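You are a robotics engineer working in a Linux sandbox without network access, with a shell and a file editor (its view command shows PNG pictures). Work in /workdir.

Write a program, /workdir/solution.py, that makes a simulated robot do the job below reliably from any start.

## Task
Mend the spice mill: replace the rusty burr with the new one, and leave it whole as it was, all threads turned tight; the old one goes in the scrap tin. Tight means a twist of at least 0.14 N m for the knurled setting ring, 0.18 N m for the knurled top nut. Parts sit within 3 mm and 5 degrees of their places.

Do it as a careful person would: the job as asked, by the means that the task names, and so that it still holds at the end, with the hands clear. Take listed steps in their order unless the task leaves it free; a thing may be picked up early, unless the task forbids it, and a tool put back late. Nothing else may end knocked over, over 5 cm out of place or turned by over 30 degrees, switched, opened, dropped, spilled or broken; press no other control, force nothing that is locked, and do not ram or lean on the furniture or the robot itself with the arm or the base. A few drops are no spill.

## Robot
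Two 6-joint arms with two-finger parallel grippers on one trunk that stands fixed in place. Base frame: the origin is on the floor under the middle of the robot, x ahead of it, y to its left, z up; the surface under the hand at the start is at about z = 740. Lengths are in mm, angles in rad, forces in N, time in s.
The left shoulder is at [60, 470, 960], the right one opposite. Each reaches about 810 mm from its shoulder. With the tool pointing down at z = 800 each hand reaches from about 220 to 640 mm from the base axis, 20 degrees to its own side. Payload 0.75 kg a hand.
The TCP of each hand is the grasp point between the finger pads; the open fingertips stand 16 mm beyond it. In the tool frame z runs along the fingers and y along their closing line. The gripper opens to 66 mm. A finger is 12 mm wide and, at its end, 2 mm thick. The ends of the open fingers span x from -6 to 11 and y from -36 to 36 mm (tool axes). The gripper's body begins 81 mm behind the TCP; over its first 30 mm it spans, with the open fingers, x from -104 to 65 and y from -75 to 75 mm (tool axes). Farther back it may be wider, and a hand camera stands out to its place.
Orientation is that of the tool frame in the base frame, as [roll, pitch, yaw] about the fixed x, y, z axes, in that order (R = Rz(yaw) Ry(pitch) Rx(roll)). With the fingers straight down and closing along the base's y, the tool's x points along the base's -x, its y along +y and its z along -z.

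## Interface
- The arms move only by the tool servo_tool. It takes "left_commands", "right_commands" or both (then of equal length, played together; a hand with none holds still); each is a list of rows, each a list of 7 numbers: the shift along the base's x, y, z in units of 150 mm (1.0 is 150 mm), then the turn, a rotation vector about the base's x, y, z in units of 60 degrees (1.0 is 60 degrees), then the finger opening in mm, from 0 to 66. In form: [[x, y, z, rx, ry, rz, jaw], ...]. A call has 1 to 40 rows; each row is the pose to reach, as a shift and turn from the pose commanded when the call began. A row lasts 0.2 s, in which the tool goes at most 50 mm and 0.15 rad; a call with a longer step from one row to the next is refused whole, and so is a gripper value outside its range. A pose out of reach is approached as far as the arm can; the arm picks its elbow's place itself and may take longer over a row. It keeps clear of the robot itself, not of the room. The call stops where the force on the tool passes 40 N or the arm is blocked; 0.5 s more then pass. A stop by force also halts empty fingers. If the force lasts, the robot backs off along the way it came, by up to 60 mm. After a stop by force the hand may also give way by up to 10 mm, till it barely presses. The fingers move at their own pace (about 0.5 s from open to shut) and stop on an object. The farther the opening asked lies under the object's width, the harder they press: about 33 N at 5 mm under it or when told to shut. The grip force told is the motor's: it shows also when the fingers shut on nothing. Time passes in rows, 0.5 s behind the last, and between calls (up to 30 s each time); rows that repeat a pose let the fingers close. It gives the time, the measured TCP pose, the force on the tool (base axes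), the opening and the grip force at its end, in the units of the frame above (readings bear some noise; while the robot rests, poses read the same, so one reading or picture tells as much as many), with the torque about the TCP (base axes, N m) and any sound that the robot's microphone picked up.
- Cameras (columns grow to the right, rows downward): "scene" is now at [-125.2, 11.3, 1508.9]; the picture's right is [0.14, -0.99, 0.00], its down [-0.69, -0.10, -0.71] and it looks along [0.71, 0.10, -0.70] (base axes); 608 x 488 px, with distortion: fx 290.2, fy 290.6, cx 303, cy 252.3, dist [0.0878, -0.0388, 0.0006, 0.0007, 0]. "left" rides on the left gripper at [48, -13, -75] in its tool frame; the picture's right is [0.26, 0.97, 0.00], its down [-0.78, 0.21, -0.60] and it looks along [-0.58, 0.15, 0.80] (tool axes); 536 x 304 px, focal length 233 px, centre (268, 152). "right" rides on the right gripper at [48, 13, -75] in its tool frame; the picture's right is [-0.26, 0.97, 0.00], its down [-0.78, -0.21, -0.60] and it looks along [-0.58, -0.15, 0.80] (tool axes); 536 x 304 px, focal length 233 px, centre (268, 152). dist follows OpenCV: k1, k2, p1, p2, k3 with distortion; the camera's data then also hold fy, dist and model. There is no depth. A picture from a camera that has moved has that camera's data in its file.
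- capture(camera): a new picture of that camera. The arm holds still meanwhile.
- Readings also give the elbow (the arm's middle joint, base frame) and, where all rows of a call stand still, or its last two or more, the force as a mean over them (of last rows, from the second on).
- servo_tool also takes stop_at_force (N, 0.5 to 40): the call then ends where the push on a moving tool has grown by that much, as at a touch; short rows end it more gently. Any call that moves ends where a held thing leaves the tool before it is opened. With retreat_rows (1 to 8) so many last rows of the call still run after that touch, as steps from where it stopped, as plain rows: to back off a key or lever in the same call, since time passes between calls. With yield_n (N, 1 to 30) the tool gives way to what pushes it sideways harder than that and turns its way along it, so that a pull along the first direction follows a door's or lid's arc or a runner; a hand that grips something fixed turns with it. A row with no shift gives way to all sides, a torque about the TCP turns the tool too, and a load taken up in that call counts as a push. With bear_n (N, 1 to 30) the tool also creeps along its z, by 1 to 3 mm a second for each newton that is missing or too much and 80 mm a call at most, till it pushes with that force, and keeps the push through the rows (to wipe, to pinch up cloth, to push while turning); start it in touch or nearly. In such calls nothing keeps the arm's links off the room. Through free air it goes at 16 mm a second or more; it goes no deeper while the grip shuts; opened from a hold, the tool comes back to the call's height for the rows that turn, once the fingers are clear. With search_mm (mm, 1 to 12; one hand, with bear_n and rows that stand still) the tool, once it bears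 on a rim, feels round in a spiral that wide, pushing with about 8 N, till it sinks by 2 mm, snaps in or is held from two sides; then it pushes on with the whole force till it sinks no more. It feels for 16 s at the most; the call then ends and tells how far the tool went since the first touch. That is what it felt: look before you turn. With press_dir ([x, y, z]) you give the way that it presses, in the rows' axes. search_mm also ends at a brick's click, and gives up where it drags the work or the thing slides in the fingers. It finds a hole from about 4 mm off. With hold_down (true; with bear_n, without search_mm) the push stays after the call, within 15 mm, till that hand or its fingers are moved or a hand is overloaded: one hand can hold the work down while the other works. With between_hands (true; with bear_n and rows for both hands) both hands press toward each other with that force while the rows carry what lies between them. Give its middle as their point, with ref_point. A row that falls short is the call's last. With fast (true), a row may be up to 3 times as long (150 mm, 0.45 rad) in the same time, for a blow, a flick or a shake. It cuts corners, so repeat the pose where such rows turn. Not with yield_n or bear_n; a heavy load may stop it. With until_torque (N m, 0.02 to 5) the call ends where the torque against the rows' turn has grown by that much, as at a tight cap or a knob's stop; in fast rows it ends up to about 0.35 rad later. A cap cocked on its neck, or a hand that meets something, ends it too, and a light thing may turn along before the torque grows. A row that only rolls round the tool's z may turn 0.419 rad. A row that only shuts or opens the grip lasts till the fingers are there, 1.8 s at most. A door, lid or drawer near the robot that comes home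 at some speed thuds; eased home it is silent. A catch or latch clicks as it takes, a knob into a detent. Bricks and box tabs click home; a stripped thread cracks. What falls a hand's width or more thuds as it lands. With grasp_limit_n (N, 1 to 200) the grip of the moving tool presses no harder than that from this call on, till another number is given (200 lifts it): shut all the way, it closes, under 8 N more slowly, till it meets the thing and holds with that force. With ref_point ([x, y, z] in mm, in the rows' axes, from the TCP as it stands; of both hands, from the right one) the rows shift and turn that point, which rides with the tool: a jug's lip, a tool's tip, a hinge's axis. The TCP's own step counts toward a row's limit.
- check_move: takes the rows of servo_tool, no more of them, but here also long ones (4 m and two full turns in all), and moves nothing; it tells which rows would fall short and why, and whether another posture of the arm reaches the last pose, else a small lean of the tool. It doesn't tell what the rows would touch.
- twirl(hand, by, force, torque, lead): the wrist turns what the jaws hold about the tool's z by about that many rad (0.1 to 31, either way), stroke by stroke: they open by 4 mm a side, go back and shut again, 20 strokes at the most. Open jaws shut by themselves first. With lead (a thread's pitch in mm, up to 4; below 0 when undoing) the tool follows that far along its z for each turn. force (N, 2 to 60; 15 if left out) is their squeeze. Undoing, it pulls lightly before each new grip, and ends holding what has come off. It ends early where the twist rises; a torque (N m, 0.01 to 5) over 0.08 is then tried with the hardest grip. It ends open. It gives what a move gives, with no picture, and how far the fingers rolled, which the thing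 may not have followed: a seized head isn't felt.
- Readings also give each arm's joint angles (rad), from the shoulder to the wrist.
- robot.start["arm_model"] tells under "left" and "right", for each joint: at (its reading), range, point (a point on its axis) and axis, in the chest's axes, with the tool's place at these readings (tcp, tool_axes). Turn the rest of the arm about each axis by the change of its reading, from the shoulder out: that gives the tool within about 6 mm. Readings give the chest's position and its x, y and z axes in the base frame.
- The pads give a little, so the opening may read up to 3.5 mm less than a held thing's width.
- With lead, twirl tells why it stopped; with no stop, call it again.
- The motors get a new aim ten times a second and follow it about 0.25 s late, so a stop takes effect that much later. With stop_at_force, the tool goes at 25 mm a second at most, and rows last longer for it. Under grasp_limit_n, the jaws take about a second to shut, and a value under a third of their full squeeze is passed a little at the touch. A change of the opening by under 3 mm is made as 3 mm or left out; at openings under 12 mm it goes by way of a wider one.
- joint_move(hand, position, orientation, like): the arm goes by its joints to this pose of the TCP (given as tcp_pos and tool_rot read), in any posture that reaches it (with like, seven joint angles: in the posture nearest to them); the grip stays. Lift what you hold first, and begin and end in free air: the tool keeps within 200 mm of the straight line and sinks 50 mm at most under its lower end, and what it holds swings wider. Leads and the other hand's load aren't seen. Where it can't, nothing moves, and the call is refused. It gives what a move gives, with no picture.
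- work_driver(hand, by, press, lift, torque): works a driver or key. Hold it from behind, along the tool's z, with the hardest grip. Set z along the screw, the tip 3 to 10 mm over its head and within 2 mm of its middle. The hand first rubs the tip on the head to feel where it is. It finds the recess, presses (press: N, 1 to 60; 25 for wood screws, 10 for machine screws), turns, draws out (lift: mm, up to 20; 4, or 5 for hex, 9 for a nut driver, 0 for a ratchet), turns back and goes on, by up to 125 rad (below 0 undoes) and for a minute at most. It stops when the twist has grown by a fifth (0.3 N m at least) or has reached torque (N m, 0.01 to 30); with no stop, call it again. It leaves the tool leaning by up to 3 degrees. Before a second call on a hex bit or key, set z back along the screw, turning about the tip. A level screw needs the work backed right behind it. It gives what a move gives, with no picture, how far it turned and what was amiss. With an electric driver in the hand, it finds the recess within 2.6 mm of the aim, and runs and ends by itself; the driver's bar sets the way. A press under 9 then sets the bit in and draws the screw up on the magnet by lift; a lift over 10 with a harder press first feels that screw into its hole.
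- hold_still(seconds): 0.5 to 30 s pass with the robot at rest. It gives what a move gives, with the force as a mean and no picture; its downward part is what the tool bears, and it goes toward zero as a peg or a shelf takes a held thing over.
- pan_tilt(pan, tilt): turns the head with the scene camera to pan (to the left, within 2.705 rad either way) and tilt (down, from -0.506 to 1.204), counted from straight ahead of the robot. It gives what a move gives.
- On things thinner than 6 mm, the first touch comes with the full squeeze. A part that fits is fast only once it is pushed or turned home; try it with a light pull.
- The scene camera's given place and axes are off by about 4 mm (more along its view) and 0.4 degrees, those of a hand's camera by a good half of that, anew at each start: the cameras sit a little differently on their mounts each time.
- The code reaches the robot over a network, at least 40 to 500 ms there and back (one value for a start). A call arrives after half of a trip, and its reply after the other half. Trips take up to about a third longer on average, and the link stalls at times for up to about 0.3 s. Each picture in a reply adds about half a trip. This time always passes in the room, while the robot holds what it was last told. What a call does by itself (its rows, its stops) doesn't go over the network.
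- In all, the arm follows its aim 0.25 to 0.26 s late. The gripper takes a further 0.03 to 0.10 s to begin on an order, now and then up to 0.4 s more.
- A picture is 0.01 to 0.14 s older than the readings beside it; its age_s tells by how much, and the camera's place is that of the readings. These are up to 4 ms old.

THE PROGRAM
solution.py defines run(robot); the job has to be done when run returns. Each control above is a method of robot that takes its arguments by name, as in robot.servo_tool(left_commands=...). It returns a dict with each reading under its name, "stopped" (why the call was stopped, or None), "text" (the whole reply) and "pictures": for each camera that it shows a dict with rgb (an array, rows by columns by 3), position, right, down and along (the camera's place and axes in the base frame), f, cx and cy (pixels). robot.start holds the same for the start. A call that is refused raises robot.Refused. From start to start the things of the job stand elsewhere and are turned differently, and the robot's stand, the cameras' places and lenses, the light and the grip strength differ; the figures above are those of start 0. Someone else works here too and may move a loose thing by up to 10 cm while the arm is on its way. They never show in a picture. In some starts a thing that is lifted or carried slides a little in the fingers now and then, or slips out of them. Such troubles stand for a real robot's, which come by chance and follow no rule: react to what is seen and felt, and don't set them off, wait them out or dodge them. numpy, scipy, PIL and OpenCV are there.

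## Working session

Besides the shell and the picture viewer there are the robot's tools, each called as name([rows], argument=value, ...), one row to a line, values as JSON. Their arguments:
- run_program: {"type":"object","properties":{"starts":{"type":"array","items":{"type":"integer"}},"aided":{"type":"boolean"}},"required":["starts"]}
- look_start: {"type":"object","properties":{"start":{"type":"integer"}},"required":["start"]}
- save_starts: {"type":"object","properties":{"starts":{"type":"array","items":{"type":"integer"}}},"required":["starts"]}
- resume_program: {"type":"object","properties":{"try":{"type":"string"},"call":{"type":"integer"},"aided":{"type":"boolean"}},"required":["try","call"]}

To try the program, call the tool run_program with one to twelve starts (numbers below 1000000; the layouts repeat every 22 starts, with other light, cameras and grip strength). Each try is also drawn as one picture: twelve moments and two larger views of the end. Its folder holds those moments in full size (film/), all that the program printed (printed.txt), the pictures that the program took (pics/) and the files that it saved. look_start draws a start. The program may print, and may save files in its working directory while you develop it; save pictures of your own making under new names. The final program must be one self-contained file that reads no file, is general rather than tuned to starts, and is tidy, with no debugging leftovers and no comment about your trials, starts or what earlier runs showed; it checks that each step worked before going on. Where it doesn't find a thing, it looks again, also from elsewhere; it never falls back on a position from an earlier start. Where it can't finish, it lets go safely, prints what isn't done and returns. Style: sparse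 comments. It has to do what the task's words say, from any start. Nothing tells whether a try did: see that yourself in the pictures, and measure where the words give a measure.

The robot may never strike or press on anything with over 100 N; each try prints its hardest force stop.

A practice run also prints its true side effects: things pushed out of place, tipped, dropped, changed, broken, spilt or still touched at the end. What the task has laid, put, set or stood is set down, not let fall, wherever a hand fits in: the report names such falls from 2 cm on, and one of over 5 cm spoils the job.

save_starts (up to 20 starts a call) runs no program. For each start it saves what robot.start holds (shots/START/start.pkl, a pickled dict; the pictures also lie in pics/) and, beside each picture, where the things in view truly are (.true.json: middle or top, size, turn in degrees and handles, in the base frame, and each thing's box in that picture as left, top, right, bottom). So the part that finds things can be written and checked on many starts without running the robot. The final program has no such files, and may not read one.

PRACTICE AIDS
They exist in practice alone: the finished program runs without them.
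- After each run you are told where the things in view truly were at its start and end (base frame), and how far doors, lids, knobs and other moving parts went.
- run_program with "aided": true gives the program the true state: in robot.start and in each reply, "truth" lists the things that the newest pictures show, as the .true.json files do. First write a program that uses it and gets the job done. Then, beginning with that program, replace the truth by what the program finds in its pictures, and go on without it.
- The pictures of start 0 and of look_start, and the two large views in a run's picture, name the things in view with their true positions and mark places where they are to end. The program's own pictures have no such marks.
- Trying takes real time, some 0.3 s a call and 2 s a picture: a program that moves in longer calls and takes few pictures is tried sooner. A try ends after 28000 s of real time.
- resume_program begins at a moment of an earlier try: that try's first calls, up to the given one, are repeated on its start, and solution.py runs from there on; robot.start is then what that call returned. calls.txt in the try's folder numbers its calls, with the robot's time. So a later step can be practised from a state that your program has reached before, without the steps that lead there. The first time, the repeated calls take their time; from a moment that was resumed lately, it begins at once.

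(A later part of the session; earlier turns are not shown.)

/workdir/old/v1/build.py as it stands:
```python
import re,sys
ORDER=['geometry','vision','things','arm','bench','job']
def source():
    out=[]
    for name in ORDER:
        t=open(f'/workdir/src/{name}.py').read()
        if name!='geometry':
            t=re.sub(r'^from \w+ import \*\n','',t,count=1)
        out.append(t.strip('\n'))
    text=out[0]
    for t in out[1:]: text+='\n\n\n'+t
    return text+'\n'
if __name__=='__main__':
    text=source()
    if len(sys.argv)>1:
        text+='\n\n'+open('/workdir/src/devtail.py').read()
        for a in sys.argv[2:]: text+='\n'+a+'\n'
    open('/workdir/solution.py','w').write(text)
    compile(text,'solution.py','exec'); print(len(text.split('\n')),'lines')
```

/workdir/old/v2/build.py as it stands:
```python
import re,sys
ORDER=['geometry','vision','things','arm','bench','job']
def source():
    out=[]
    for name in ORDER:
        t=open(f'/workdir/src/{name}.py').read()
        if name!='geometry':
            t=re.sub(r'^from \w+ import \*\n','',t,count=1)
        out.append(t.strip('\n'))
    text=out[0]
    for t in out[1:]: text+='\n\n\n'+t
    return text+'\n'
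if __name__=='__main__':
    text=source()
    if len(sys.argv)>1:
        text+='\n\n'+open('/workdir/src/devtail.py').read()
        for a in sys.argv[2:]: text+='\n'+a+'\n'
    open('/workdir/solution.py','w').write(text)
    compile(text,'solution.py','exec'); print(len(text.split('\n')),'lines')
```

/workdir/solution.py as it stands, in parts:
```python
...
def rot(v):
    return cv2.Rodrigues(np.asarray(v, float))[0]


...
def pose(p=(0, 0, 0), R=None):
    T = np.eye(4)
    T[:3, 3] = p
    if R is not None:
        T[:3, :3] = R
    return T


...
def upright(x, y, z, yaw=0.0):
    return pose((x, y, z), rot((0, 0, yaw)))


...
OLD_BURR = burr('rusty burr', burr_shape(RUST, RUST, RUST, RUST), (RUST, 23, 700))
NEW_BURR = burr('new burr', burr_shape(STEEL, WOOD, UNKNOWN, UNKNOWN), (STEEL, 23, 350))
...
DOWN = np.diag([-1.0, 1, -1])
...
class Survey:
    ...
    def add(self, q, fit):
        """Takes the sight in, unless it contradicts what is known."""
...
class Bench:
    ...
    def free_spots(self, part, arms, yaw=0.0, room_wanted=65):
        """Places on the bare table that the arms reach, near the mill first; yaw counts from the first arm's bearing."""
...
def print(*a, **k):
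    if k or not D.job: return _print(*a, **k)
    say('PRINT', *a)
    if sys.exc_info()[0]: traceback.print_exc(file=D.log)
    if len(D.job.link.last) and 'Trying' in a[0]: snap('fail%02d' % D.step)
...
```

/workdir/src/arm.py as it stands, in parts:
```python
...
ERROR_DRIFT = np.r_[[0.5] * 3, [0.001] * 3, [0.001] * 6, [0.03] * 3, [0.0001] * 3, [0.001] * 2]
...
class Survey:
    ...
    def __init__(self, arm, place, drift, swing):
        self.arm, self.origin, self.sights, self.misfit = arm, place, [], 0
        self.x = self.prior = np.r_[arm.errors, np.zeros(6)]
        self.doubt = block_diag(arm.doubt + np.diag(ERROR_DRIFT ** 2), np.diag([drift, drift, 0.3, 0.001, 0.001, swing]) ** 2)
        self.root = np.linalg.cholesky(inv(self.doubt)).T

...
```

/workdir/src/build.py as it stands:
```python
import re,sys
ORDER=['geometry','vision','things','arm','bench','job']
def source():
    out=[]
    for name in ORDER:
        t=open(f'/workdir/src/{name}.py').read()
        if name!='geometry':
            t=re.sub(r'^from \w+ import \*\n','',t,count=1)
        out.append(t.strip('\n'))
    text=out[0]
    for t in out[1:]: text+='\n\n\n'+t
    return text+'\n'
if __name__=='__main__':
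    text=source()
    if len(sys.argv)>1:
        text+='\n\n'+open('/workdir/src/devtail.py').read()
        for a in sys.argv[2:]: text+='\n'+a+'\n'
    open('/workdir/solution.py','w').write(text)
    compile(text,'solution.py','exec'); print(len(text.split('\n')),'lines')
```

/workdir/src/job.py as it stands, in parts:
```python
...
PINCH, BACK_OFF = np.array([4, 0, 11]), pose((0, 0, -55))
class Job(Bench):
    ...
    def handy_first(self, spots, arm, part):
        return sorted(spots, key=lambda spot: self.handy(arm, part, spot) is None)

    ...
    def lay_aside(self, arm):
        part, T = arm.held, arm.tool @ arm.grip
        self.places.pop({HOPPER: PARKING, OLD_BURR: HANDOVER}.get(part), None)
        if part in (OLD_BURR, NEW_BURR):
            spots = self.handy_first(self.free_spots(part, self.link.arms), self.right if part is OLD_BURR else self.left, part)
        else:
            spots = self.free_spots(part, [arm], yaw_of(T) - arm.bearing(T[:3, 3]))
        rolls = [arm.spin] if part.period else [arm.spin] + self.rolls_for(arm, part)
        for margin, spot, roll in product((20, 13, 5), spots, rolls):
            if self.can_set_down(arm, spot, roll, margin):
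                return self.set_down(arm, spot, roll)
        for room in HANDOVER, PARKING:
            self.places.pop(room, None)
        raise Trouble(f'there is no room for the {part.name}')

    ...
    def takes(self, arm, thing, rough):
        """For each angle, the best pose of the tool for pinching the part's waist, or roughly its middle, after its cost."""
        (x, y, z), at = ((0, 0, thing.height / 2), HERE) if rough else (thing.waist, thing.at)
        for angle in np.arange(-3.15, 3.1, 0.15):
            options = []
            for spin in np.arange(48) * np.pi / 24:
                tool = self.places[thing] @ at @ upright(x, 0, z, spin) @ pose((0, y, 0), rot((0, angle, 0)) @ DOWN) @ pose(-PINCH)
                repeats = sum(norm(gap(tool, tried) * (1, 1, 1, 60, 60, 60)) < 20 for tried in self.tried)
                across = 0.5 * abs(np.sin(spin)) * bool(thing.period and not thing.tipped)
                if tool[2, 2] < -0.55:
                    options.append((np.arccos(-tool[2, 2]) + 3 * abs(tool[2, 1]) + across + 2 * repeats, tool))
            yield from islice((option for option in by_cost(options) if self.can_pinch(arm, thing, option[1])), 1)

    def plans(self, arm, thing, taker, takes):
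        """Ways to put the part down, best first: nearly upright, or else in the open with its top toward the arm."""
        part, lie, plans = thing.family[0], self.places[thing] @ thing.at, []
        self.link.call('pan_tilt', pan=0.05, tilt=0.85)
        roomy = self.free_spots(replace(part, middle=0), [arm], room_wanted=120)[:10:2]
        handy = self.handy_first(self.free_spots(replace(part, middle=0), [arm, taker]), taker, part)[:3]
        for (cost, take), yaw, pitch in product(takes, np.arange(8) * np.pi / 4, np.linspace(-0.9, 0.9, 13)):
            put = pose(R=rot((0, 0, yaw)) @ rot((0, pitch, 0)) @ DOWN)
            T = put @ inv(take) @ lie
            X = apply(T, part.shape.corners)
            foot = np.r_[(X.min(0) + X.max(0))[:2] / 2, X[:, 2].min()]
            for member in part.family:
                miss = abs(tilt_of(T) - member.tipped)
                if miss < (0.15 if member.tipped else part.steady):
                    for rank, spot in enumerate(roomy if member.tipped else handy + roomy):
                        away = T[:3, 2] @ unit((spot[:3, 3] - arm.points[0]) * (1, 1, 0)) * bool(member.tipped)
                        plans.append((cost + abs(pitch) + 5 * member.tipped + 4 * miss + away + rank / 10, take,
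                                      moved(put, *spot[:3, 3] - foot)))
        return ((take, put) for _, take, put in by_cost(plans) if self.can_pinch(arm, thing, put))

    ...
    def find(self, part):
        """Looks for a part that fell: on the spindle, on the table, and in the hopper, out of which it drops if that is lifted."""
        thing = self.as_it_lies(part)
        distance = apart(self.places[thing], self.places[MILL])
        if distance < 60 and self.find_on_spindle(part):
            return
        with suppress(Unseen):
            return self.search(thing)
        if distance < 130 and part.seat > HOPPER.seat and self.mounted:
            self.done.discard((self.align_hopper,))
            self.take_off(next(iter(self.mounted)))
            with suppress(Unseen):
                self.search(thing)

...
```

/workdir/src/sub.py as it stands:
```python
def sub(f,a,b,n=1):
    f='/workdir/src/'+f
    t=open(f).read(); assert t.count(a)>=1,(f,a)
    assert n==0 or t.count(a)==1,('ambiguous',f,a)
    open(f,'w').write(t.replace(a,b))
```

```bash
cd /workdir/src; cat things.py vision.py
```

```text
from vision import *

# Heights above the table: the spindle's two steps and its tip, and the floor of the tray and the tin.
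FLATS, SHOULDER, TIP, FLOOR = 150, 161, 172, 4


def lathe(*points):
    return 0, points


def tray_shape(length, width, height, taper, material, *extras):
    """An open box; its round corners are left out."""
    x, y = length / 2, width / 2
    walls = [(taper - x, x - taper, taper - y, y - taper, 0, FLOOR), (-x, 3 - x, -y, y, FLOOR, height),
             (x - 3, x, -y, y, FLOOR, height), (-x, x, -y, 3 - y, FLOOR, height), (-x, x, y - 3, y, FLOOR, height)]
    corners = [(u - 5, u + 5, v - 5, v + 5, 0, height + 1, UNKNOWN) for u in (4 - x, x - 4) for v in (4 - y, y - 4)]
    return Shape(boxes=[(*wall, material) for wall in walls] + corners + list(extras))


def burr_shape(face, neck, cone, base):
    return Shape([lathe((0, 0, BLACK), (5.2, 0, base), (23, 0, cone), (23, 3, cone), (18.9, 12, cone), (12.5, 20, cone),
                        (10.1, 20, neck), (10.1, 34, face), (5.2, 34, BLACK), (5.2, 0, BLACK))])


def ring_shape(side, bore):
    return Shape([lathe((5.4, 0, side), (17.7, 0, side), (17.7, 12, BRASS), (5.4, 12, bore), (5.4, 0, bore))])


def nut_shape(base, side, dome=STEEL):
    return Shape([lathe((0, 0, BLACK), (3.3, 0, base), (13, 0, side), (13, 11.9, dome), (10, 16.5, dome), (6.5, 18, dome),
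                        (0, 18.5, dome))])


def crank_shape(face, side, low=0):
    knob = (-80, ((6, low + 4, UNKNOWN), (12, low + 12, UNKNOWN), (12, 31, UNKNOWN), (0, 34, UNKNOWN)))
    return Shape([lathe((0, 0, side), (10.8, 0, side), (10.8, 10.8, face), (6, 10.8, UNKNOWN), (0, 10.8, UNKNOWN)), knob],
                 [(-87, -8, -6.3, 6.3, low, 3.8, face)])


def body_shape():
    return Shape([lathe((66, 0, GREEN), (66, 5.9, GREEN), (57, 12, GREEN), (43, 22, GREEN), (37, 36, GREEN),
                        (37, 58, GREEN), (42.2, 65, GREEN), (42.2, 68.3, GREEN), (32.2, 73, GREEN), (32.2, 87.2, GREEN),
                        (31.2, 88.3, GREEN), (27.5, 88.3, STEEL), (24.7, 88.3, BLACK), (24.7, 70, BLACK),
                        (5, 70, UNKNOWN), (5, SHOULDER, UNKNOWN), (3, SHOULDER, UNKNOWN), (3, TIP, UNKNOWN),
                        (0, TIP, UNKNOWN))], [(-13, 13, -70, -36, 14, 34, UNKNOWN)])


def hopper_shape():
    bowl = lathe((33, 7, CREAM), (33, 0, CREAM), (37.7, 0, CREAM), (39.8, 16, CREAM), (46.3, 28, CREAM),
                 (50.5, 38, CREAM), (51.3, 53.2, GREEN), (52, 54.5, GREEN), (51, 56, GREEN), (49.5, 54.4, CREAM),
                 (45, 36, CREAM), (33, 16, CREAM), (26.6, 9.6, CREAM), (26.6, 7, CREAM), (33, 7, CREAM))
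    boss = lathe((0, 43, GREEN), (11.7, 43, GREEN), (11.7, 56, GREEN), (6, 56, UNKNOWN), (0, 56, UNKNOWN))
    return Shape([bowl, boss], [(9, 49, -6.4, 6.4, 44, 55, GREEN), (-49, -9, -6.4, 6.4, 44, 55, GREEN)])


@dataclass(eq=False)
class Thing:
    name: str
    shape: Shape
    height: float
    radius: float
    period: float = 0       # the turn after which it looks the same; 0 if it is round
    middle: float = 0       # x of its middle, from its axis
    inside: np.ndarray = 0  # half the length and width of its floor
    fitted: Shape = None    # its looks on the mill, where bright metal mirrors other things
    seat: float = 0         # height of its foot on the mill
    bore: float = 0         # height of its bore's mouth above its foot
    grip: float = 0         # height of the TCP above its foot
    width: float = 0        # between the fingers
    berth: float = 0        # room that the hand needs between it and the rest of the mill
    lean: float = 0
    pitch: float = 0
    thread: float = 0
    torque: float = 0
    patch: tuple = None     # its main material, and the radius and area that this covers when seen from afar
    waist: tuple = None     # where a leaning hand can pinch it, in its shape's frame
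    grain: tuple = None     # the spots and stripes on top, where its outline does not tell how it lies
    steady: float = 0.5     # the tilt from which it still settles upright
    tipped: float = 0       # how far it lies from upright, about its y
    at: np.ndarray = None   # the pose of its shape when it lies so
    family: list = None     # the same part in each way that it can lie, upright first


def lying(part, tipped, spin=0.0, **changes):
    """Adds a way in which the part can lie."""
    at = pose(R=rot((0, tipped, 0)) @ rot((0, 0, spin)))
    low, high = (extreme(apply(at, part.shape.corners), 0) for extreme in (np.min, np.max))
    part.family.append(replace(part, height=high[2] - low[2], middle=0, grip=65, period=2 * np.pi * (tipped < np.pi),
                               tipped=tipped, at=moved(at, *-(low + high)[:2] / 2, -low[2]), **changes))


def burr(name, shape, patch):
    return Thing(name, shape, 34, 23, seat=70, grip=39, width=19.5, berth=150, lean=0.2, patch=patch, waist=(0, 0, 28),
                 steady=0.92)


MILL = Thing('mill', body_shape(), 179.5, 66, 2 * np.pi)
TRAY = Thing('tray', tray_shape(100, 100, 12, 3, TAN), 34, 70, np.pi / 2, inside=np.array([47, 47]))
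TIN = Thing('scrap tin', tray_shape(120, 110, 30, 1, RED, (-36, 36, -55.3, -55, 4, 27, CREAM)), 34, 80, 2 * np.pi,
            inside=np.array([57, 52]))
OLD_BURR = burr('rusty burr', burr_shape(RUST, RUST, RUST, RUST), (RUST, 23, 700))
NEW_BURR = burr('new burr', burr_shape(STEEL, WOOD, UNKNOWN, UNKNOWN), (STEEL, 23, 350))
HOPPER = Thing('hopper', hopper_shape(), 56, 52, np.pi, seat=82, bore=43, grip=50, width=22.6, berth=160,
               patch=(CREAM, 68, 4000), waist=(0, 0, 46))
RING = Thing('setting ring', ring_shape(RUST, BLACK), 12, 18, fitted=ring_shape(BRASS, UNKNOWN), seat=138, grip=19,
             width=34.7, berth=180, pitch=1.5, thread=5, torque=0.14, patch=(BRASS, 18, 500), waist=(0, 0, 7), steady=0.9)
CRANK = Thing('crank', crank_shape(SLATE, BLACK), 34, 52, 2 * np.pi, middle=-40, seat=150, grip=18.5, width=22, berth=180,
              patch=(BLACK, 52, 600), waist=(0, 0, 7))
NUT = Thing('top nut', nut_shape(RUST, RUST), 18.5, 13, fitted=nut_shape(STEEL, STEEL), seat=161, grip=18.5, width=24.6,
            berth=210, pitch=1, thread=6.3, torque=0.18, patch=(STEEL, 13, 250), waist=(0, 0, 7), steady=0.75,
            grain=(0.45, 0.02))
HANDOVER, PARKING = Thing('room for handing over a burr', Shape(), 0, 35), Thing('room for the hopper', Shape(), 0, 52)
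DROOPING_CRANK = crank_shape(UNKNOWN, UNKNOWN, low=-16)
ON_TOP = HOPPER, RING, CRANK, NUT

for each in MILL, TRAY, TIN, HANDOVER, PARKING, OLD_BURR, NEW_BURR, *ON_TOP:
    each.family, each.at = [each], HERE
lying(OLD_BURR, 1.94)
lying(NEW_BURR, 1.94, shape=burr_shape(RUST, STEEL, STEEL, RUST))
lying(HOPPER, 1.24, waist=(0, 50, 46))
lying(RING, np.pi / 2, shape=ring_shape(BRASS, BLACK))
for each in -1, 1:
    lying(CRANK, 1.4, each * np.pi / 2, shape=crank_shape(BLACK, BLACK), waist=(-80, 0, 22))
lying(CRANK, 2.88, shape=crank_shape(BLACK, BLACK), waist=(-80, 0, 22))
lying(NUT, np.pi / 2, shape=nut_shape(RUST, STEEL), grain=(0.7, 0.045))
lying(NUT, np.pi, shape=nut_shape(STEEL, RUST, RUST), grain=(1.6, 0.011))
from geometry import *

CELL, SPAN = 5, 560  # the work stays this near the robot's middle line
TABLE_POINTS = np.stack(np.meshgrid(np.arange(270.0, 800, CELL), np.arange(-400, SPAN, CELL), [TABLE]), -1)[:, :, 0]


def tone(rgb):
    """Log brightness and two log colour ratios, whose steps hardly depend on the light."""
    f = np.log(np.asarray(rgb, np.float32) + 20)
    return f @ np.float32([[.3, 2.5, 0], [.5, -2.5, 1.5], [.2, 0, -1.5]])


WOOD, GREEN, CREAM, BRASS, STEEL, BLACK, RUST, TAN, RED, SLATE, UNKNOWN = range(11)
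TONES = tone([(115, 78, 58), (36, 54, 43), (165, 155, 135), (130, 100, 40), (150, 148, 143),
              (16, 15, 15), (68, 36, 28), (200, 160, 100), (160, 35, 32), (36, 35, 35), (0, 0, 0)]) * (0.85, 0.5, 0.55)


class Shape:
    """Turned profiles, as x offset and points (r, z, material from there on), and boxes."""

    def __init__(self, profiles=(), boxes=()):
        bands = [(*a[:2], *b[:2], x, a[2]) for x, points in profiles for a, b in zip(points, points[1:])]
        self.bands = np.array(bands, float).reshape(-1, 6)
        self.boxes = np.array(boxes, float).reshape(-1, 7)
        self.corners = self.edges((0, 0, 1e4), 6)[0]

    def cast(self, eye, rays):
        depths, materials = [np.full((1, len(rays)), np.inf)], [[UNKNOWN]]
        with np.errstate(all='ignore'):
            r0, z0, r1, z1, x, m = self.bands.T[:, :, None]
            dr, dz, ox, oy = r1 - r0, z1 - z0, eye[0] - x, eye[1]
            u, v, w = rays.T
            k0, k1 = r0 * dz + dr * (eye[2] - z0), dr * w
            a = dz ** 2 * (u * u + v * v) - k1 ** 2
            b = dz ** 2 * (ox * u + oy * v) - k0 * k1
            c = dz ** 2 * (ox * ox + oy * oy) - k0 ** 2
            root = np.sqrt(np.where(dz == 0, 0, b * b - a * c))
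            for t in ((-b - root) / a, (-b + root) / a):
                r, z = np.hypot(ox + t * u, oy + t * v) - r0, eye[2] + t * w - z0
                along, off = r * dr + z * dz, r * dz - z * dr
                hit = (along >= 0) & (along <= dr ** 2 + dz ** 2) & (abs(off) < 1e-3) & (t > 0)
                depths.append(np.where(hit, t, np.inf))
                materials.append(m[:, 0])
            lo = (self.boxes[:, None, 0:6:2] - eye) / rays
            hi = (self.boxes[:, None, 1:6:2] - eye) / rays
            near, far = np.minimum(lo, hi).max(2), np.maximum(lo, hi).min(2)
            depths.append(np.where((near < far) & (near > 0), near, np.inf))
            materials.append(self.boxes[:, 6])
        depths = np.vstack(depths)
        return depths.min(0), np.concatenate(materials)[depths.argmin(0)].astype(int)

    def edges(self, eye, step):
        """Points and tangents of all creases, and of the silhouette as seen from eye."""
        points, tangents = [np.zeros((0, 3))], [np.zeros((0, 3))]

        def line(a, b):
            n = int(norm(b - a) / step + 0.6)
            points.append(a + (np.arange(n)[:, None] + 0.5) / max(n, 1) * (b - a))
            tangents.append(np.tile(unit(b - a), (n, 1)))

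        for r, z, x in sorted({(r, z, b[4]) for b in self.bands for r, z in (b[:2], b[2:4]) if r > 0}):
            t = np.linspace(0, 2 * np.pi, int(2 * np.pi * r / step) + 4, endpoint=False)
            points.append(np.c_[x + r * np.cos(t), r * np.sin(t), z + 0 * t])
            tangents.append(np.c_[-np.sin(t), np.cos(t), 0 * t])
        for r0, z0, r1, z1, x, _ in self.bands[self.bands[:, 1] != self.bands[:, 3]]:
            c = (r0 + (r1 - r0) * (eye[2] - z0) / (z1 - z0)) / max(np.hypot(eye[0] - x, eye[1]), 1e-6)
            if abs(c) < 1:
                for t in np.arctan2(eye[1], eye[0] - x) + np.arccos(c) * np.array([-1, 1]):
                    line(*(np.array([x + r * np.cos(t), r * np.sin(t), z]) for r, z in ((r0, z0), (r1, z1))))
        for box in self.boxes:
            corners = np.array([(x, y, z) for x in box[0:2] for y in box[2:4] for z in box[4:6]])
            for i, bit in np.ndindex(8, 3):
                if not i >> bit & 1:
                    line(corners[i], corners[i | 1 << bit])
        return np.vstack(points), np.vstack(tangents)


def placed(model, T):
    """A model is a list of shapes with their poses."""
    return [(shape, T @ at) for shape, at in model]


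def corners_of(model):
    return np.vstack([apply(at, shape.corners) for shape, at in model])


def grid(reach, step):
    line = np.arange(-reach, reach + step / 2, step)
    return np.stack(np.meshgrid(line, line, [0], indexing='ij'), -1)[:, :, 0]


def disc(radius):
    return cv2.getStructuringElement(cv2.MORPH_ELLIPSE, (2 * int(radius) + 1,) * 2)


class Picture:
    def __init__(self, data):
        self.rgb, self.f, self.centre = data['rgb'], data['f'], np.array([data['cx'], data['cy']])
        self.size = np.array(self.rgb.shape[1::-1])
        self.camera = framed(data['position'], [data['right'], data['down'], data['along']])
        self.hidden = np.zeros(self.rgb.shape[:2], np.uint8)
        if 'dist' in data:
            lens, ideal = (np.array([[self.f, 0, data['cx']], [0, fy, data['cy']], [0, 0, 1]])
                           for fy in (data.get('fy', self.f), self.f))
            self.rgb = cv2.undistort(self.rgb, lens, np.array(data['dist']), None, ideal)
        self.tones = tone(cv2.GaussianBlur(self.rgb.astype(np.float32), (0, 0), 0.7))

    def project(self, X):
        return X[..., :2] / np.maximum(X[..., 2:], 1) * self.f + self.centre

    def rays(self, uv):
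        return unit(np.c_[(uv - self.centre) / self.f, np.ones(len(uv))])

    def sample(self, uv):
        return cv2.remap(self.tones, np.float32(uv), None, cv2.INTER_LINEAR, borderMode=cv2.BORDER_REPLICATE)

    def hull(self, X):
        """A mask of what lies within these points (camera's frame)."""
        uv = self.project(np.maximum(X, (-np.inf, -np.inf, 5)))
        return cv2.dilate(cv2.fillConvexPoly(0 * self.hidden, cv2.convexHull(np.int32(np.round(uv))), 1), disc(3))

    def hide(self, X):
        self.hidden |= self.hull(X)

    def clear(self, uv):
        ij = np.clip(np.round(uv), 0, self.size - 1).astype(int)
        return np.all((uv > 2) & (uv < self.size - 3), -1) & (self.hidden[ij[..., 1], ij[..., 0]] == 0)


def cast(things, rays):
    depth, material = np.full(len(rays), np.inf), np.full(len(rays), WOOD)
    for shape, T in things:
        d, m = shape.cast(inv(T)[:3, 3], rays @ T[:3, :3])
        material = np.where(d < depth, m, material)
        depth = np.minimum(d, depth)
    return depth, material


def outline(pic, model, T, others, spacing=3, masked=True):
    """Visible points of the model (at T in the camera's frame) where two materials meet in the picture."""
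    step = max(1.0, norm(apply(T, model[-1][1][:3, 3])) * spacing / pic.f)
    edges = [(at, *shape.edges(inv(T @ at)[:3, 3], step)) for shape, at in model]
    X = np.vstack([apply(at, points) for at, points, _ in edges])
    ahead = np.vstack([apply(at, points + 0.1 * tangents) for at, points, tangents in edges])
    uv = pic.project(apply(T, X))
    normal = unit(pic.project(apply(T, ahead)) - uv)[:, ::-1] * (1, -1)
    keep = (apply(T, X)[:, 2] > 20) & (pic.clear(uv) if masked else True)
    things = placed(model, T) + list(others)
    X, uv, normal = X[keep], uv[keep], normal[keep]
    (da, a), (db, b) = (cast(things, pic.rays(uv + side * normal)) for side in (-0.15, 0.15))
    keep = (a != b) & (a != UNKNOWN) & (b != UNKNOWN) & (np.minimum(da, db) > norm(apply(T, X), axis=1) - 5)
    X, uv, normal, a, b = X[keep], uv[keep], normal[keep], a[keep], b[keep]
    far_a, far_b = (cast(things, pic.rays(uv + side * normal))[1] for side in (-1.5, 1.5))
    keep = (a == far_a) & (b == far_b) & (norm(TONES[b] - TONES[a], axis=1) > 0.25)
    return X[keep], uv[keep], normal[keep], TONES[b[keep]] - TONES[a[keep]]


def find_edges(pic, uv, normal, contrast, reach):
    """Offsets along the normals to the best steps of the expected kind, and which of them are real."""
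    s = np.arange(-reach - 1.5, reach + 2, 0.5)
    probe = uv[:, None] + s[:, None] * normal[:, None]
    profile = np.einsum('nsc,nc->ns', pic.sample(probe), unit(contrast))
    slope = (profile[:, 4:] - profile[:, :-4]) / norm(contrast, axis=1)[:, None]
    s = s[2:-2]
    peak = (slope[:, 1:-1] >= slope[:, :-2]) & (slope[:, 1:-1] > slope[:, 2:]) & pic.clear(probe[:, 3:-3])
    score = np.where(peak, np.minimum(slope[:, 1:-1], 0.6), 0) * np.exp(-0.7 * (s[1:-1] / reach) ** 2)
    i, k = np.arange(len(uv)), score.argmax(1) + 1
    left, top, right = slope[i, k - 1], slope[i, k], slope[i, k + 1]
    shift = s[k] + 0.25 * (right - left) / np.maximum(2 * top - left - right, 1e-6)
    return shift, (score.max(1) > 0) & (top > 0.12)


def likeness(step, contrast):
    """How well steps of tone match the expected ones, from about -0.3 to 1."""
    size = norm(contrast, axis=-1)
    along = (step * contrast).sum(-1) / size ** 2
    astray = norm(step - along[..., None] * contrast, axis=-1) / size
    return np.clip(2 * along - astray, -0.3, 1)


def evidence(pic, model, T, others):
    """How many points of the model's outline the picture bears out."""
    _, uv, normal, contrast = outline(pic, model, T, others)
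    if not len(uv):
        return 0
    sides = pic.sample(uv[:, None] + np.array([[-1.2], [1.2]]) * normal[:, None])
    return likeness(sides[:, 1] - sides[:, 0], contrast).sum()


@dataclass
class Fit:
    pose: np.ndarray
    info: np.ndarray
    likeness: float
    score: float  # less than the likeness where much of the thing is out of sight


def refine(pic, model, T, spread, others=(), reaches=(6, 4, 3, 2)):
    """Fits the model's pose to the picture's edges; spread is the covariance of a twist of T."""
    x, prior = np.zeros(6), inv(spread)
    for reach in reaches:
        now = T @ twist(x)
        X, uv, normal, contrast = outline(pic, model, now, others)
        if len(X) < 10:
            return None
        shift, real = find_edges(pic, uv, normal, contrast, reach)
        Y = apply(now, X)
        pull = np.c_[normal, -(normal * Y[:, :2]).sum(1) / Y[:, 2]] * pic.f / Y[:, 2:] @ now[:3, :3]
        J, step = np.c_[pull, np.cross(X, pull)], np.zeros(6)
        for scale in (reach, reach / 2, reach / 3, reach / 4):
            weight = real / (1 + ((shift - J @ step) / max(scale, 0.8)) ** 2) ** 2
            info = J.T @ (weight[:, None] * J)
            step = np.linalg.solve(info + prior, J.T @ (weight * shift) - prior @ x)
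        x = untwist(twist(x) @ twist(step))
    sides = pic.sample(uv[:, None] + ((J @ step)[:, None] + (-1.5, 1.5))[..., None] * normal[:, None])
    alike = likeness(sides[:, 1] - sides[:, 0], contrast).mean()
    in_sight = pic.clear(pic.project(corners_of(placed(model, now)))).mean()
    return Fit(T @ twist(x), info, alike, alike * min(1, 0.3 + in_sight))


def support(pic, model, T, shifts, others, most):
    """For each shift of the model from T (base frame): the summed likeness of its outline, its points in sight, and all."""
    view = inv(pic.camera)
    X, _, normal, contrast = outline(pic, model, view @ T, others, masked=False)
    if len(X) < 10:
        return np.zeros(len(shifts)), np.zeros(len(shifts)), 1
    some = np.linspace(0, len(X) - 1, min(len(X), most)).astype(int)
    uv = pic.project(apply(view, apply(T, X[some]) + shifts[:, None]))
    alike = likeness(pic.sample(uv + 1.8 * normal[some]) - pic.sample(uv - 1.8 * normal[some]), contrast[some])
    clear = pic.clear(uv)
    return (alike * clear).sum(1), clear.sum(1), len(some)


def scan(pic, model, T, radius, yaws=(0,), others=()):
    """The best few poses of the model within radius of T, shifted and turned on the table (base frame)."""
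    distance = norm(T[:3, 3] - pic.camera[:3, 3])
    step, tile = 2.2 * distance / pic.f, min(0.4 * distance, 2 * radius)
    count = int(np.ceil(2 * radius / tile - 0.01))
    centres, shifts = (np.arange(count) - (count - 1) / 2) * tile, grid(tile / 2, step).reshape(-1, 3)
    found = []
    for cx, cy, yaw in product(centres, centres, yaws):
        centre = turned(moved(T, cx, cy), (0, 0, yaw), T[:3, 3] + (cx, cy, 0))
        total, in_sight, points = support(pic, model, centre, shifts, others, 150)
        scores = total / (in_sight + 0.25 * points)
        if in_sight.any():
            found.append((scores.max(), moved(centre, *shifts[scores.argmax()])))
    return [T for _, T in sorted(found, key=lambda entry: -entry[0])[:3]]


def joint_scan(sights, model, T):
    """The model's pose near T that several pictures bear out best, after its surplus of evidence and its likeness."""
    shifts = grid(36, 1.8)
    maps = np.array([support(pic, model, T, shifts.reshape(-1, 3), others, 300)[:2] for pic, others in sights])
    surplus = (maps[:, 0] - 0.33 * maps[:, 1]).reshape(-1, *shifts.shape[:2])
    surplus = sum(cv2.dilate(each, np.ones((3, 3))) + 0.01 * each for each in surplus).ravel()
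    best = surplus.argmax()
    return surplus[best], 0.33 + surplus[best] / (maps[:, 1, best].sum() + 40), moved(T, *shifts.reshape(-1, 3)[best])


def grain(pic, point):
    """How dark the darkest spot is within 8 mm of the point, and how striped the surface."""
    points = grid(9, 0.5)
    light, within = pic.sample(pic.project(apply(inv(pic.camera), points + point)))[..., 0], norm(points, axis=-1) < 8
    spots, stripes = cv2.morphologyEx(light, cv2.MORPH_BLACKHAT, disc(9)), abs(light - cv2.GaussianBlur(light, (0, 0), 2))
    return spots[within].max() + 0.01, np.median(stripes[within]) + 0.001


def best_of(fits):
    return max(filter(None, fits), key=lambda fit: fit.score, default=None)


def best_fit(pic, model, T, spread, radius, swing, others=(), reaches=(6, 4, 3, 2)):
    """Searches within radius of T (base frame) and turned by up to swing; the turn is then searched again on the spot."""
    def yaws(step):
        return np.linspace(-swing, swing, 2 * int(swing / step + 0.6) + 1) * (swing > 0.4 * step)

    fit = best_of(refine(pic, model, inv(pic.camera) @ start, spread, others, reaches)
                  for start in scan(pic, model, T, radius, yaws(0.3), others))
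    if fit and swing > 0.1:
        spot = fit.pose @ upright(0, 0, 0, yaw_of(T) - yaw_of(pic.camera @ fit.pose))
        other = best_of(refine(pic, model, spot @ upright(0, 0, 0, yaw), spread, others, (3,)) for yaw in yaws(0.08))
        fit = best_of((fit, other and refine(pic, model, other.pose, spread, others, reaches)))
    return fit


def bare_wood(pic):
    """A mask of what has the table's commonest tone."""
    uv = pic.project(apply(inv(pic.camera), TABLE_POINTS))
    odd = (pic.tones - np.median(pic.sample(uv)[pic.clear(uv)], 0)) * (0.35, 1, 1)
    return cv2.medianBlur(np.uint8(norm(odd, axis=-1) < 0.3), 3)


def bare_table(pic):
    """Points of the table in front of the robot, and how far each is from anything that is not bare wood."""
    uv = pic.project(apply(inv(pic.camera), TABLE_POINTS))
    bare = cv2.remap(bare_wood(pic), np.float32(uv), None, cv2.INTER_NEAREST) & pic.clear(uv)
    return TABLE_POINTS.reshape(-1, 3), CELL * cv2.distanceTransform(bare, cv2.DIST_L2, 5).ravel()


def patches(pic, material, radius, area, near):
    """The likeliest places for a patch of this material, radius and area with bare wood round it, near the point first."""
    points, wood = near + grid(510, 3), bare_wood(pic)
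    uv = pic.project(apply(inv(pic.camera), points))
    odd = np.float32((1 - cv2.remap(wood, np.float32(uv), None, cv2.INTER_NEAREST)) * pic.clear(uv))
    alike = likeness(pic.sample(uv) - np.median(pic.tones[wood > 0], 0), TONES[material] - TONES[WOOD]) > 0.3
    size = radius / 3 + 1.5
    within, rim = np.float32(disc(size)), np.float32(disc(size + 6) - np.pad(disc(size + 2), 4))
    score = np.tanh(cv2.filter2D(odd * alike, -1, within) * 9 / area) - 1.5 * cv2.filter2D(odd, -1, rim / rim.sum())
    score = cv2.GaussianBlur(score, (0, 0), size / 3) - norm(points - near, axis=-1) / 2000
    score[abs(points[..., 1]) > SPAN] = 0
    for _ in range(3):
        best = np.unravel_index(score.argmax(), score.shape)
        if score[best] > 0.35:
            yield upright(*points[best])
        score[norm(points - points[best], axis=-1) < radius + 20] = 0
```

```bash
cd /workdir; mkdir -p old/v7 && cp src/{geometry,vision,things,arm,bench,job}.py old/v7/; python src/build.py; cat > src/_u.py <<'E'
import ast,re,collections
t=open('/workdir/solution.py').read()
tree=ast.parse(t)
defs=set()
for n in ast.walk(tree):
    if isinstance(n,(ast.FunctionDef,ast.ClassDef)): defs.add(n.name)
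    if isinstance(n,ast.Name) and isinstance(n.ctx,ast.Store): defs.add(n.id)
    if isinstance(n,ast.Attribute) and isinstance(n.ctx,ast.Store): defs.add(n.attr)
    if isinstance(n,ast.alias): defs.add(n.asname or n.name)
    if isinstance(n,ast.arg): defs.add(n.arg)
w=collections.Counter(re.findall(r'\w+',t))
print([d for d in defs if w[d]<2])
print([(i+1,len(l)) for i,l in enumerate(t.split('\n')) if len(l)>125])
print(re.findall(r'open\(|pickle|truth|import os|print\(.*',t))
E
python src/_u.py; python -m pyflakes solution.py 2>&1 | head
```

```text
1814 lines
['run']
[(869, 126), (1396, 128), (1420, 131), (1746, 131)]
["print(f'Left as it is: {fault}.')", "print(f'Trying to {name}: {trouble}.')", "print('Not done: ' + '; '.join(steps[step] for step in left) + '.' if left else 'The mill is mended.')"]
python3.13: No module named pyflakes
```

```bash
cd /workdir/src; cat > _e.py <<'E'
from sub import sub
sub('arm.py', """        self.doubt = block_diag(arm.doubt + np.diag(ERROR_DRIFT ** 2), np.diag([drift, drift, 0.3, 0.001, 0.001, swing]) ** 2)
""", """        spread = np.diag([drift, drift, 0.3, 0.001, 0.001, swing]) ** 2
        self.doubt = block_diag(arm.doubt + np.diag(ERROR_DRIFT ** 2), spread)
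""")
sub('job.py', """        if part in (OLD_BURR, NEW_BURR):
            spots = self.handy_first(self.free_spots(part, self.link.arms), self.right if part is OLD_BURR else self.left, part)
""", """        if taker := {OLD_BURR: self.right, NEW_BURR: self.left}.get(part):
            spots = self.handy_first(self.free_spots(part, self.link.arms), taker, part)
""")
sub('job.py', '''"""For each angle, the best pose of the tool for pinching the part's waist, or roughly its middle, after its cost."""''',
 '''"""For each angle, the cost and pose of the best pinch at the part's waist, or roughly at its middle."""''')
sub('job.py', '''"""Looks for a part that fell: on the spindle, on the table, and in the hopper, out of which it drops if that is lifted."""''',
 '''"""Looks for a part that fell: on the spindle, on the table, and else in the hopper, by lifting that off."""''')
E
python _e.py; cd ..; python src/build.py; python src/_u.py; cp solution.py old/final_a.py
```

```text
1815 lines
['run']
[(1421, 131)]
["print(f'Left as it is: {fault}.')", "print(f'Trying to {name}: {trouble}.')", "print('Not done: ' + '; '.join(steps[step] for step in left) + '.' if left else 'The mill is mended.')"]
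```

```bash
cd /workdir/src; sed -n 1421p ../solution.py; cat > _e.py <<'E'
from sub import sub
sub('job.py', """        handy = self.handy_first(self.free_spots(replace(part, middle=0), [arm, taker]), taker, part)[:3]
""", """        handy = self.handy_first(self.free_spots(replace(part, middle=0), [arm, taker]), taker, part)[:3]
""")
E
awk 'length>125 {print FILENAME": "FNR": "$0}' geometry.py vision.py things.py arm.py bench.py job.py
```

```text
                tool = self.places[thing] @ at @ upright(x, 0, z, spin) @ pose((0, y, 0), rot((0, angle, 0)) @ DOWN) @ pose(-PINCH)
job.py: 179:                 tool = self.places[thing] @ at @ upright(x, 0, z, spin) @ pose((0, y, 0), rot((0, angle, 0)) @ DOWN) @ pose(-PINCH)
```

```bash
cd /workdir/src; cat > _e.py <<'E'
from sub import sub
sub('job.py', """                tool = self.places[thing] @ at @ upright(x, 0, z, spin) @ pose((0, y, 0), rot((0, angle, 0)) @ DOWN) @ pose(-PINCH)
""", """                pinch = upright(x, 0, z, spin) @ pose((0, y, 0), rot((0, angle, 0)) @ DOWN)
                tool = self.places[thing] @ at @ pinch @ pose(-PINCH)
""")
E
python _e.py; cd ..; python src/build.py; python src/_u.py; cp solution.py old/final_a.py
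```

```text
1816 lines
['run']
[]
["print(f'Left as it is: {fault}.')", "print(f'Trying to {name}: {trouble}.')", "print('Not done: ' + '; '.join(steps[step] for step in left) + '.' if left else 'The mill is mended.')"]
```

run_program(starts=[200,201], aided=false)

```text
start 200: the program ran to its end; ended at 1189 s after 735 calls; force stops 0; side effects: none; picture: runs/053_start200/film.png
truly, at the start (base frame, mm): spice mill body middle [547.0, 230.0, 826.0], turned -64.0 degrees; new burr middle [397.0, -30.0, 761.0], turned -93.0 degrees; mill hopper middle [548.0, 230.0, 850.0], turned -64.0 degrees; mill crank middle [530.0, 266.0, 907.0], turned -64.0 degrees; knurled setting ring middle [548.0, 230.0, 884.0], turned -64.0 degrees; knurled top nut middle [548.0, 230.0, 910.0], turned -64.0 degrees; rusty burr middle [548.0, 230.0, 827.0], turned -64.0 degrees; scrap tin top [605.0, -85.0, 744.0], turned -90.0 degrees; spare part tray middle [397.0, -30.0, 746.0], turned -93.0 degrees
truly, at the end (base frame, mm): spice mill body middle [547.0, 231.0, 826.0], turned -63.0 degrees; mill hopper middle [548.0, 232.0, 850.0], turned -63.0 degrees; mill crank middle [530.0, 267.0, 907.0], turned -63.0 degrees; knurled setting ring middle [548.0, 232.0, 884.0], turned 55.0 degrees; knurled top nut middle [548.0, 232.0, 910.0], turned -157.0 degrees; rusty burr middle [609.0, -82.0, 761.0], turned -117.0 degrees; scrap tin top [605.0, -85.0, 744.0], turned -90.0 degrees; small yellow t-shirt middle [562.0, 591.0, 774.0], its own corners (two of the hem, then the upper outer ends) [[562.0, 522.0, 742.0], [562.0, 579.0, 741.0], [656.0, 620.0, 741.0], [480.0, 532.0, 745.0]], the middle of its top edge [567.0, 682.0, 741.0], 21% lying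 open
The mill is mended.

start 201: the program ran to its end; ended at 1120 s after 564 calls; force stops 0; side effects: none; picture: runs/053_start201/film.png
truly, at the start (base frame, mm): spice mill body middle [456.0, 102.0, 826.0], turned -109.0 degrees; new burr middle [439.0, -86.0, 761.0], turned -94.0 degrees; mill hopper middle [457.0, 102.0, 850.0], turned -109.0 degrees; mill crank middle [470.0, 140.0, 907.0], turned -109.0 degrees; knurled setting ring middle [457.0, 102.0, 884.0], turned -109.0 degrees; knurled top nut middle [457.0, 102.0, 910.0], turned -109.0 degrees; rusty burr middle [457.0, 102.0, 827.0], turned -109.0 degrees; scrap tin top [685.0, -142.0, 744.0], turned -79.0 degrees; spare part tray middle [439.0, -86.0, 746.0], turned -94.0 degrees
truly, at the end (base frame, mm): spice mill body middle [454.0, 97.0, 826.0], turned -114.0 degrees; new burr middle [439.0, -86.0, 761.0], turned -93.0 degrees; mill hopper middle [348.0, 249.0, 768.0], turned -104.0 degrees; mill crank middle [400.0, 409.0, 756.0], turned -77.0 degrees; knurled setting ring middle [561.0, 256.0, 746.0], turned 67.0 degrees; knurled top nut middle [492.0, 308.0, 749.0], turned -129.0 degrees; rusty burr middle [455.0, 97.0, 827.0], turned -70.0 degrees; scrap tin top [685.0, -142.0, 744.0], turned -79.0 degrees; small yellow t-shirt middle [612.0, 491.0, 774.0], its own corners (two of the hem, then the upper outer ends) [[612.0, 422.0, 742.0], [612.0, 479.0, 741.0], [706.0, 520.0, 741.0], [530.0, 432.0, 745.0]], the middle of its top edge [617.0, 582.0, 741.0], 21% lying open
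Trying to take off the rusty burr: the rusty burr left the fingers.
Trying to put the rusty burr in the scrap tin: the hand cannot get at the rusty burr.
Trying to put the rusty burr in the scrap tin: the hand cannot get at the rusty burr.
Trying to put the rusty burr in the scrap tin: the hand cannot get at the rusty burr.
Trying to put the rusty burr in the scrap tin: the hand cannot get at the rusty burr.
Trying to put the rusty burr in the scrap tin: the hand cannot get at the rusty burr.
Trying to put the rusty burr in the scrap tin: the hand cannot get at the rusty burr.
Trying to put the rusty burr in the scrap tin: the hand cannot get at the rusty burr.
Trying to put the rusty burr in the scrap tin: the hand cannot get at the rusty burr.
Not done: put the rusty burr in the scrap tin; fetch the new burr; fit the new burr; fit the hopper; set the hopper straight; fit the setting ring; fit the crank; fit the top nut; set the crank straight.
```

```bash
cd /workdir/runs/053_start201; ls; ls pics | wc -l; ls pics | grep png | tr '\n' ' '; echo; sed -n 1,5p calls.txt; grep -n "" calls.txt | sed -n 290,400p | cut -c1-160; cat ../../src/vp.py
```

```text
calls.txt
film
film.png
pics
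printed.txt
solution.py
282
000_left.png 000_right.png 000_scene.png 008_scene.png 011_scene.png 013_scene.png 017_right.png 019_right.png 022_right.png 024_right.png 028_right.png 032_right.png 035_right.png 037_right.png 041_right.png 044_right.png 059_left.png 062_left.png 064_left.png 067_left.png 070_left.png 074_left.png 077_left.png 079_left.png 080_scene.png 081_scene.png 090_left.png 094_left.png 097_left.png 102_left.png 105_left.png 110_left.png 116_left.png 124_left.png 136_left.png 147_left.png 156_left.png 165_left.png 176_left.png 183_left.png 193_scene.png 196_left.png 203_left.png 208_left.png 211_left.png 215_left.png 220_left.png 225_scene.png 228_left.png 235_left.png 239_left.png 242_left.png 245_left.png 251_left.png 260_left.png 270_left.png 279_left.png 286_scene.png 289_left.png 295_left.png 299_left.png 302_left.png 306_left.png 311_left.png 316_scene.png 319_left.png 325_left.png 328_left.png 331_left.png 334_left.png 339_left.png 352_left.png 355_left.png 359_scene.png 362_left.png 365_left.png 370_right.png 373_right.png 378_left.png 380_left.png 383_left.png 386_left.png 389_left.png 394_right.png 397_right.png 401_left.png 403_left.png 407_right.png 411_right.png 415_left.png 418_scene.png 421_right.png 423_right.png 427_scene.png 430_left.png 433_left.png 436_left.png 438_left.png 441_left.png 450_scene.png 453_right.png 455_right.png 459_scene.png 462_left.png 465_left.png 473_scene.png 476_right.png 478_right.png 482_scene.png 485_left.png 488_left.png 496_scene.png 499_right.png 501_right.png 505_scene.png 508_left.png 511_left.png 519_scene.png 522_right.png 524_right.png 528_scene.png 531_left.png 534_left.png 542_scene.png 545_right.png 547_right.png 551_scene.png 554_left.png 557_left.png 565_scene.png 568_right.png 570_right.png 574_scene.png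 577_left.png 580_left.png 588_scene.png 591_right.png 593_right.png 597_scene.png 600_left.png 603_left.png 
1 0.9 s joint_move
2 1.9 s joint_move
3 6.2 s servo_tool
4 10.2 s servo_tool
5 11.6 s pan_tilt
290:290 570.0 s servo_tool
291:291 571.2 s servo_tool
292:292 571.5 s capture
293:293 574.3 s servo_tool
294:294 576.1 s servo_tool
295:295 576.4 s capture
296:296 578.2 s servo_tool
297:297 581.2 s servo_tool
298:298 583.0 s servo_tool
299:299 583.3 s capture
300:300 585.5 s servo_tool
301:301 587.0 s servo_tool
302:302 588.4 s servo_tool
303:303 589.8 s servo_tool
304:304 591.2 s servo_tool
305:305 594.0 s servo_tool
306:306 595.0 s joint_move
307:307 596.4 s servo_tool
308:308 597.4 s joint_move
309:309 598.4 s servo_tool
310:310 599.4 s joint_move
311:311 603.2 s servo_tool
312:312 603.6 s capture
313:313 605.7 s servo_tool
314:314 606.9 s servo_tool
315:315 607.2 s capture
316:316 611.9 s servo_tool
317:317 613.2 s pan_tilt
318:318 613.5 s capture
319:319 618.2 s servo_tool
320:320 619.9 s servo_tool
321:321 620.2 s capture
322:322 622.6 s servo_tool
323:323 624.2 s servo_tool
324:324 624.5 s capture
325:325 627.0 s servo_tool
326:326 631.7 s servo_tool
327:327 635.5 s servo_tool
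328:328 637.6 s servo_tool
329:329 637.9 s capture
330:330 640.3 s servo_tool
331:331 641.7 s servo_tool
332:332 642.0 s capture
333:333 646.4 s servo_tool
334:334 650.0 s servo_tool
335:335 652.8 s servo_tool
336:336 653.1 s capture
337:337 656.6 s servo_tool
338:338 656.9 s capture
339:339 659.4 s servo_tool
340:340 661.4 s servo_tool
341:341 661.7 s capture
342:342 664.2 s servo_tool
343:343 665.6 s servo_tool
344:344 665.9 s capture
345:345 670.4 s servo_tool
346:346 672.4 s servo_tool
347:347 672.7 s capture
348:348 677.0 s servo_tool
349:349 681.1 s servo_tool
350:350 683.1 s servo_tool
351:351 683.5 s capture
352:352 686.0 s servo_tool
353:353 687.4 s servo_tool
354:354 687.7 s capture
355:355 692.6 s servo_tool
356:356 696.4 s servo_tool
357:357 699.4 s servo_tool
358:358 699.7 s capture
359:359 703.0 s servo_tool
360:360 703.3 s capture
361:361 708.0 s servo_tool
362:362 711.7 s servo_tool
363:363 713.7 s servo_tool
364:364 714.0 s capture
365:365 716.4 s servo_tool
366:366 717.8 s servo_tool
367:367 718.1 s capture
368:368 723.1 s servo_tool
369:369 726.8 s servo_tool
370:370 730.6 s servo_tool
371:371 730.9 s capture
372:372 735.2 s servo_tool
373:373 736.5 s pan_tilt
374:374 736.8 s capture
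375:375 743.2 s servo_tool
376:376 744.8 s servo_tool
377:377 745.1 s capture
378:378 748.1 s servo_tool
379:379 748.4 s capture
380:380 750.7 s servo_tool
381:381 754.1 s servo_tool
382:382 756.9 s pan_tilt
383:383 757.1 s capture
384:384 761.6 s servo_tool
385:385 763.6 s servo_tool
386:386 764.0 s capture
387:387 766.3 s servo_tool
388:388 767.8 s servo_tool
389:389 768.1 s capture
390:390 771.8 s servo_tool
391:391 774.8 s servo_tool
392:392 775.1 s capture
393:393 778.8 s servo_tool
394:394 779.1 s capture
395:395 781.6 s servo_tool
396:396 783.0 s servo_tool
397:397 783.3 s capture
398:398 787.3 s servo_tool
399:399 789.1 s servo_tool
400:400 790.1 s joint_move
from vf import *
run=glob.glob('/workdir/runs/%s*'%sys.argv[1])[0]
ims=[]
for n in map(int,sys.argv[2:]):
    p=load_pic(run,n)
    ims.append(label(np.ascontiguousarray(show(p.rgb,S=2)[::-1,::-1][:, 200:880] if p.size[0]==536 else show(p.rgb,S=2)[300:908,270:950]),str(n)))
grid(ims,min(3,len(ims)))
```

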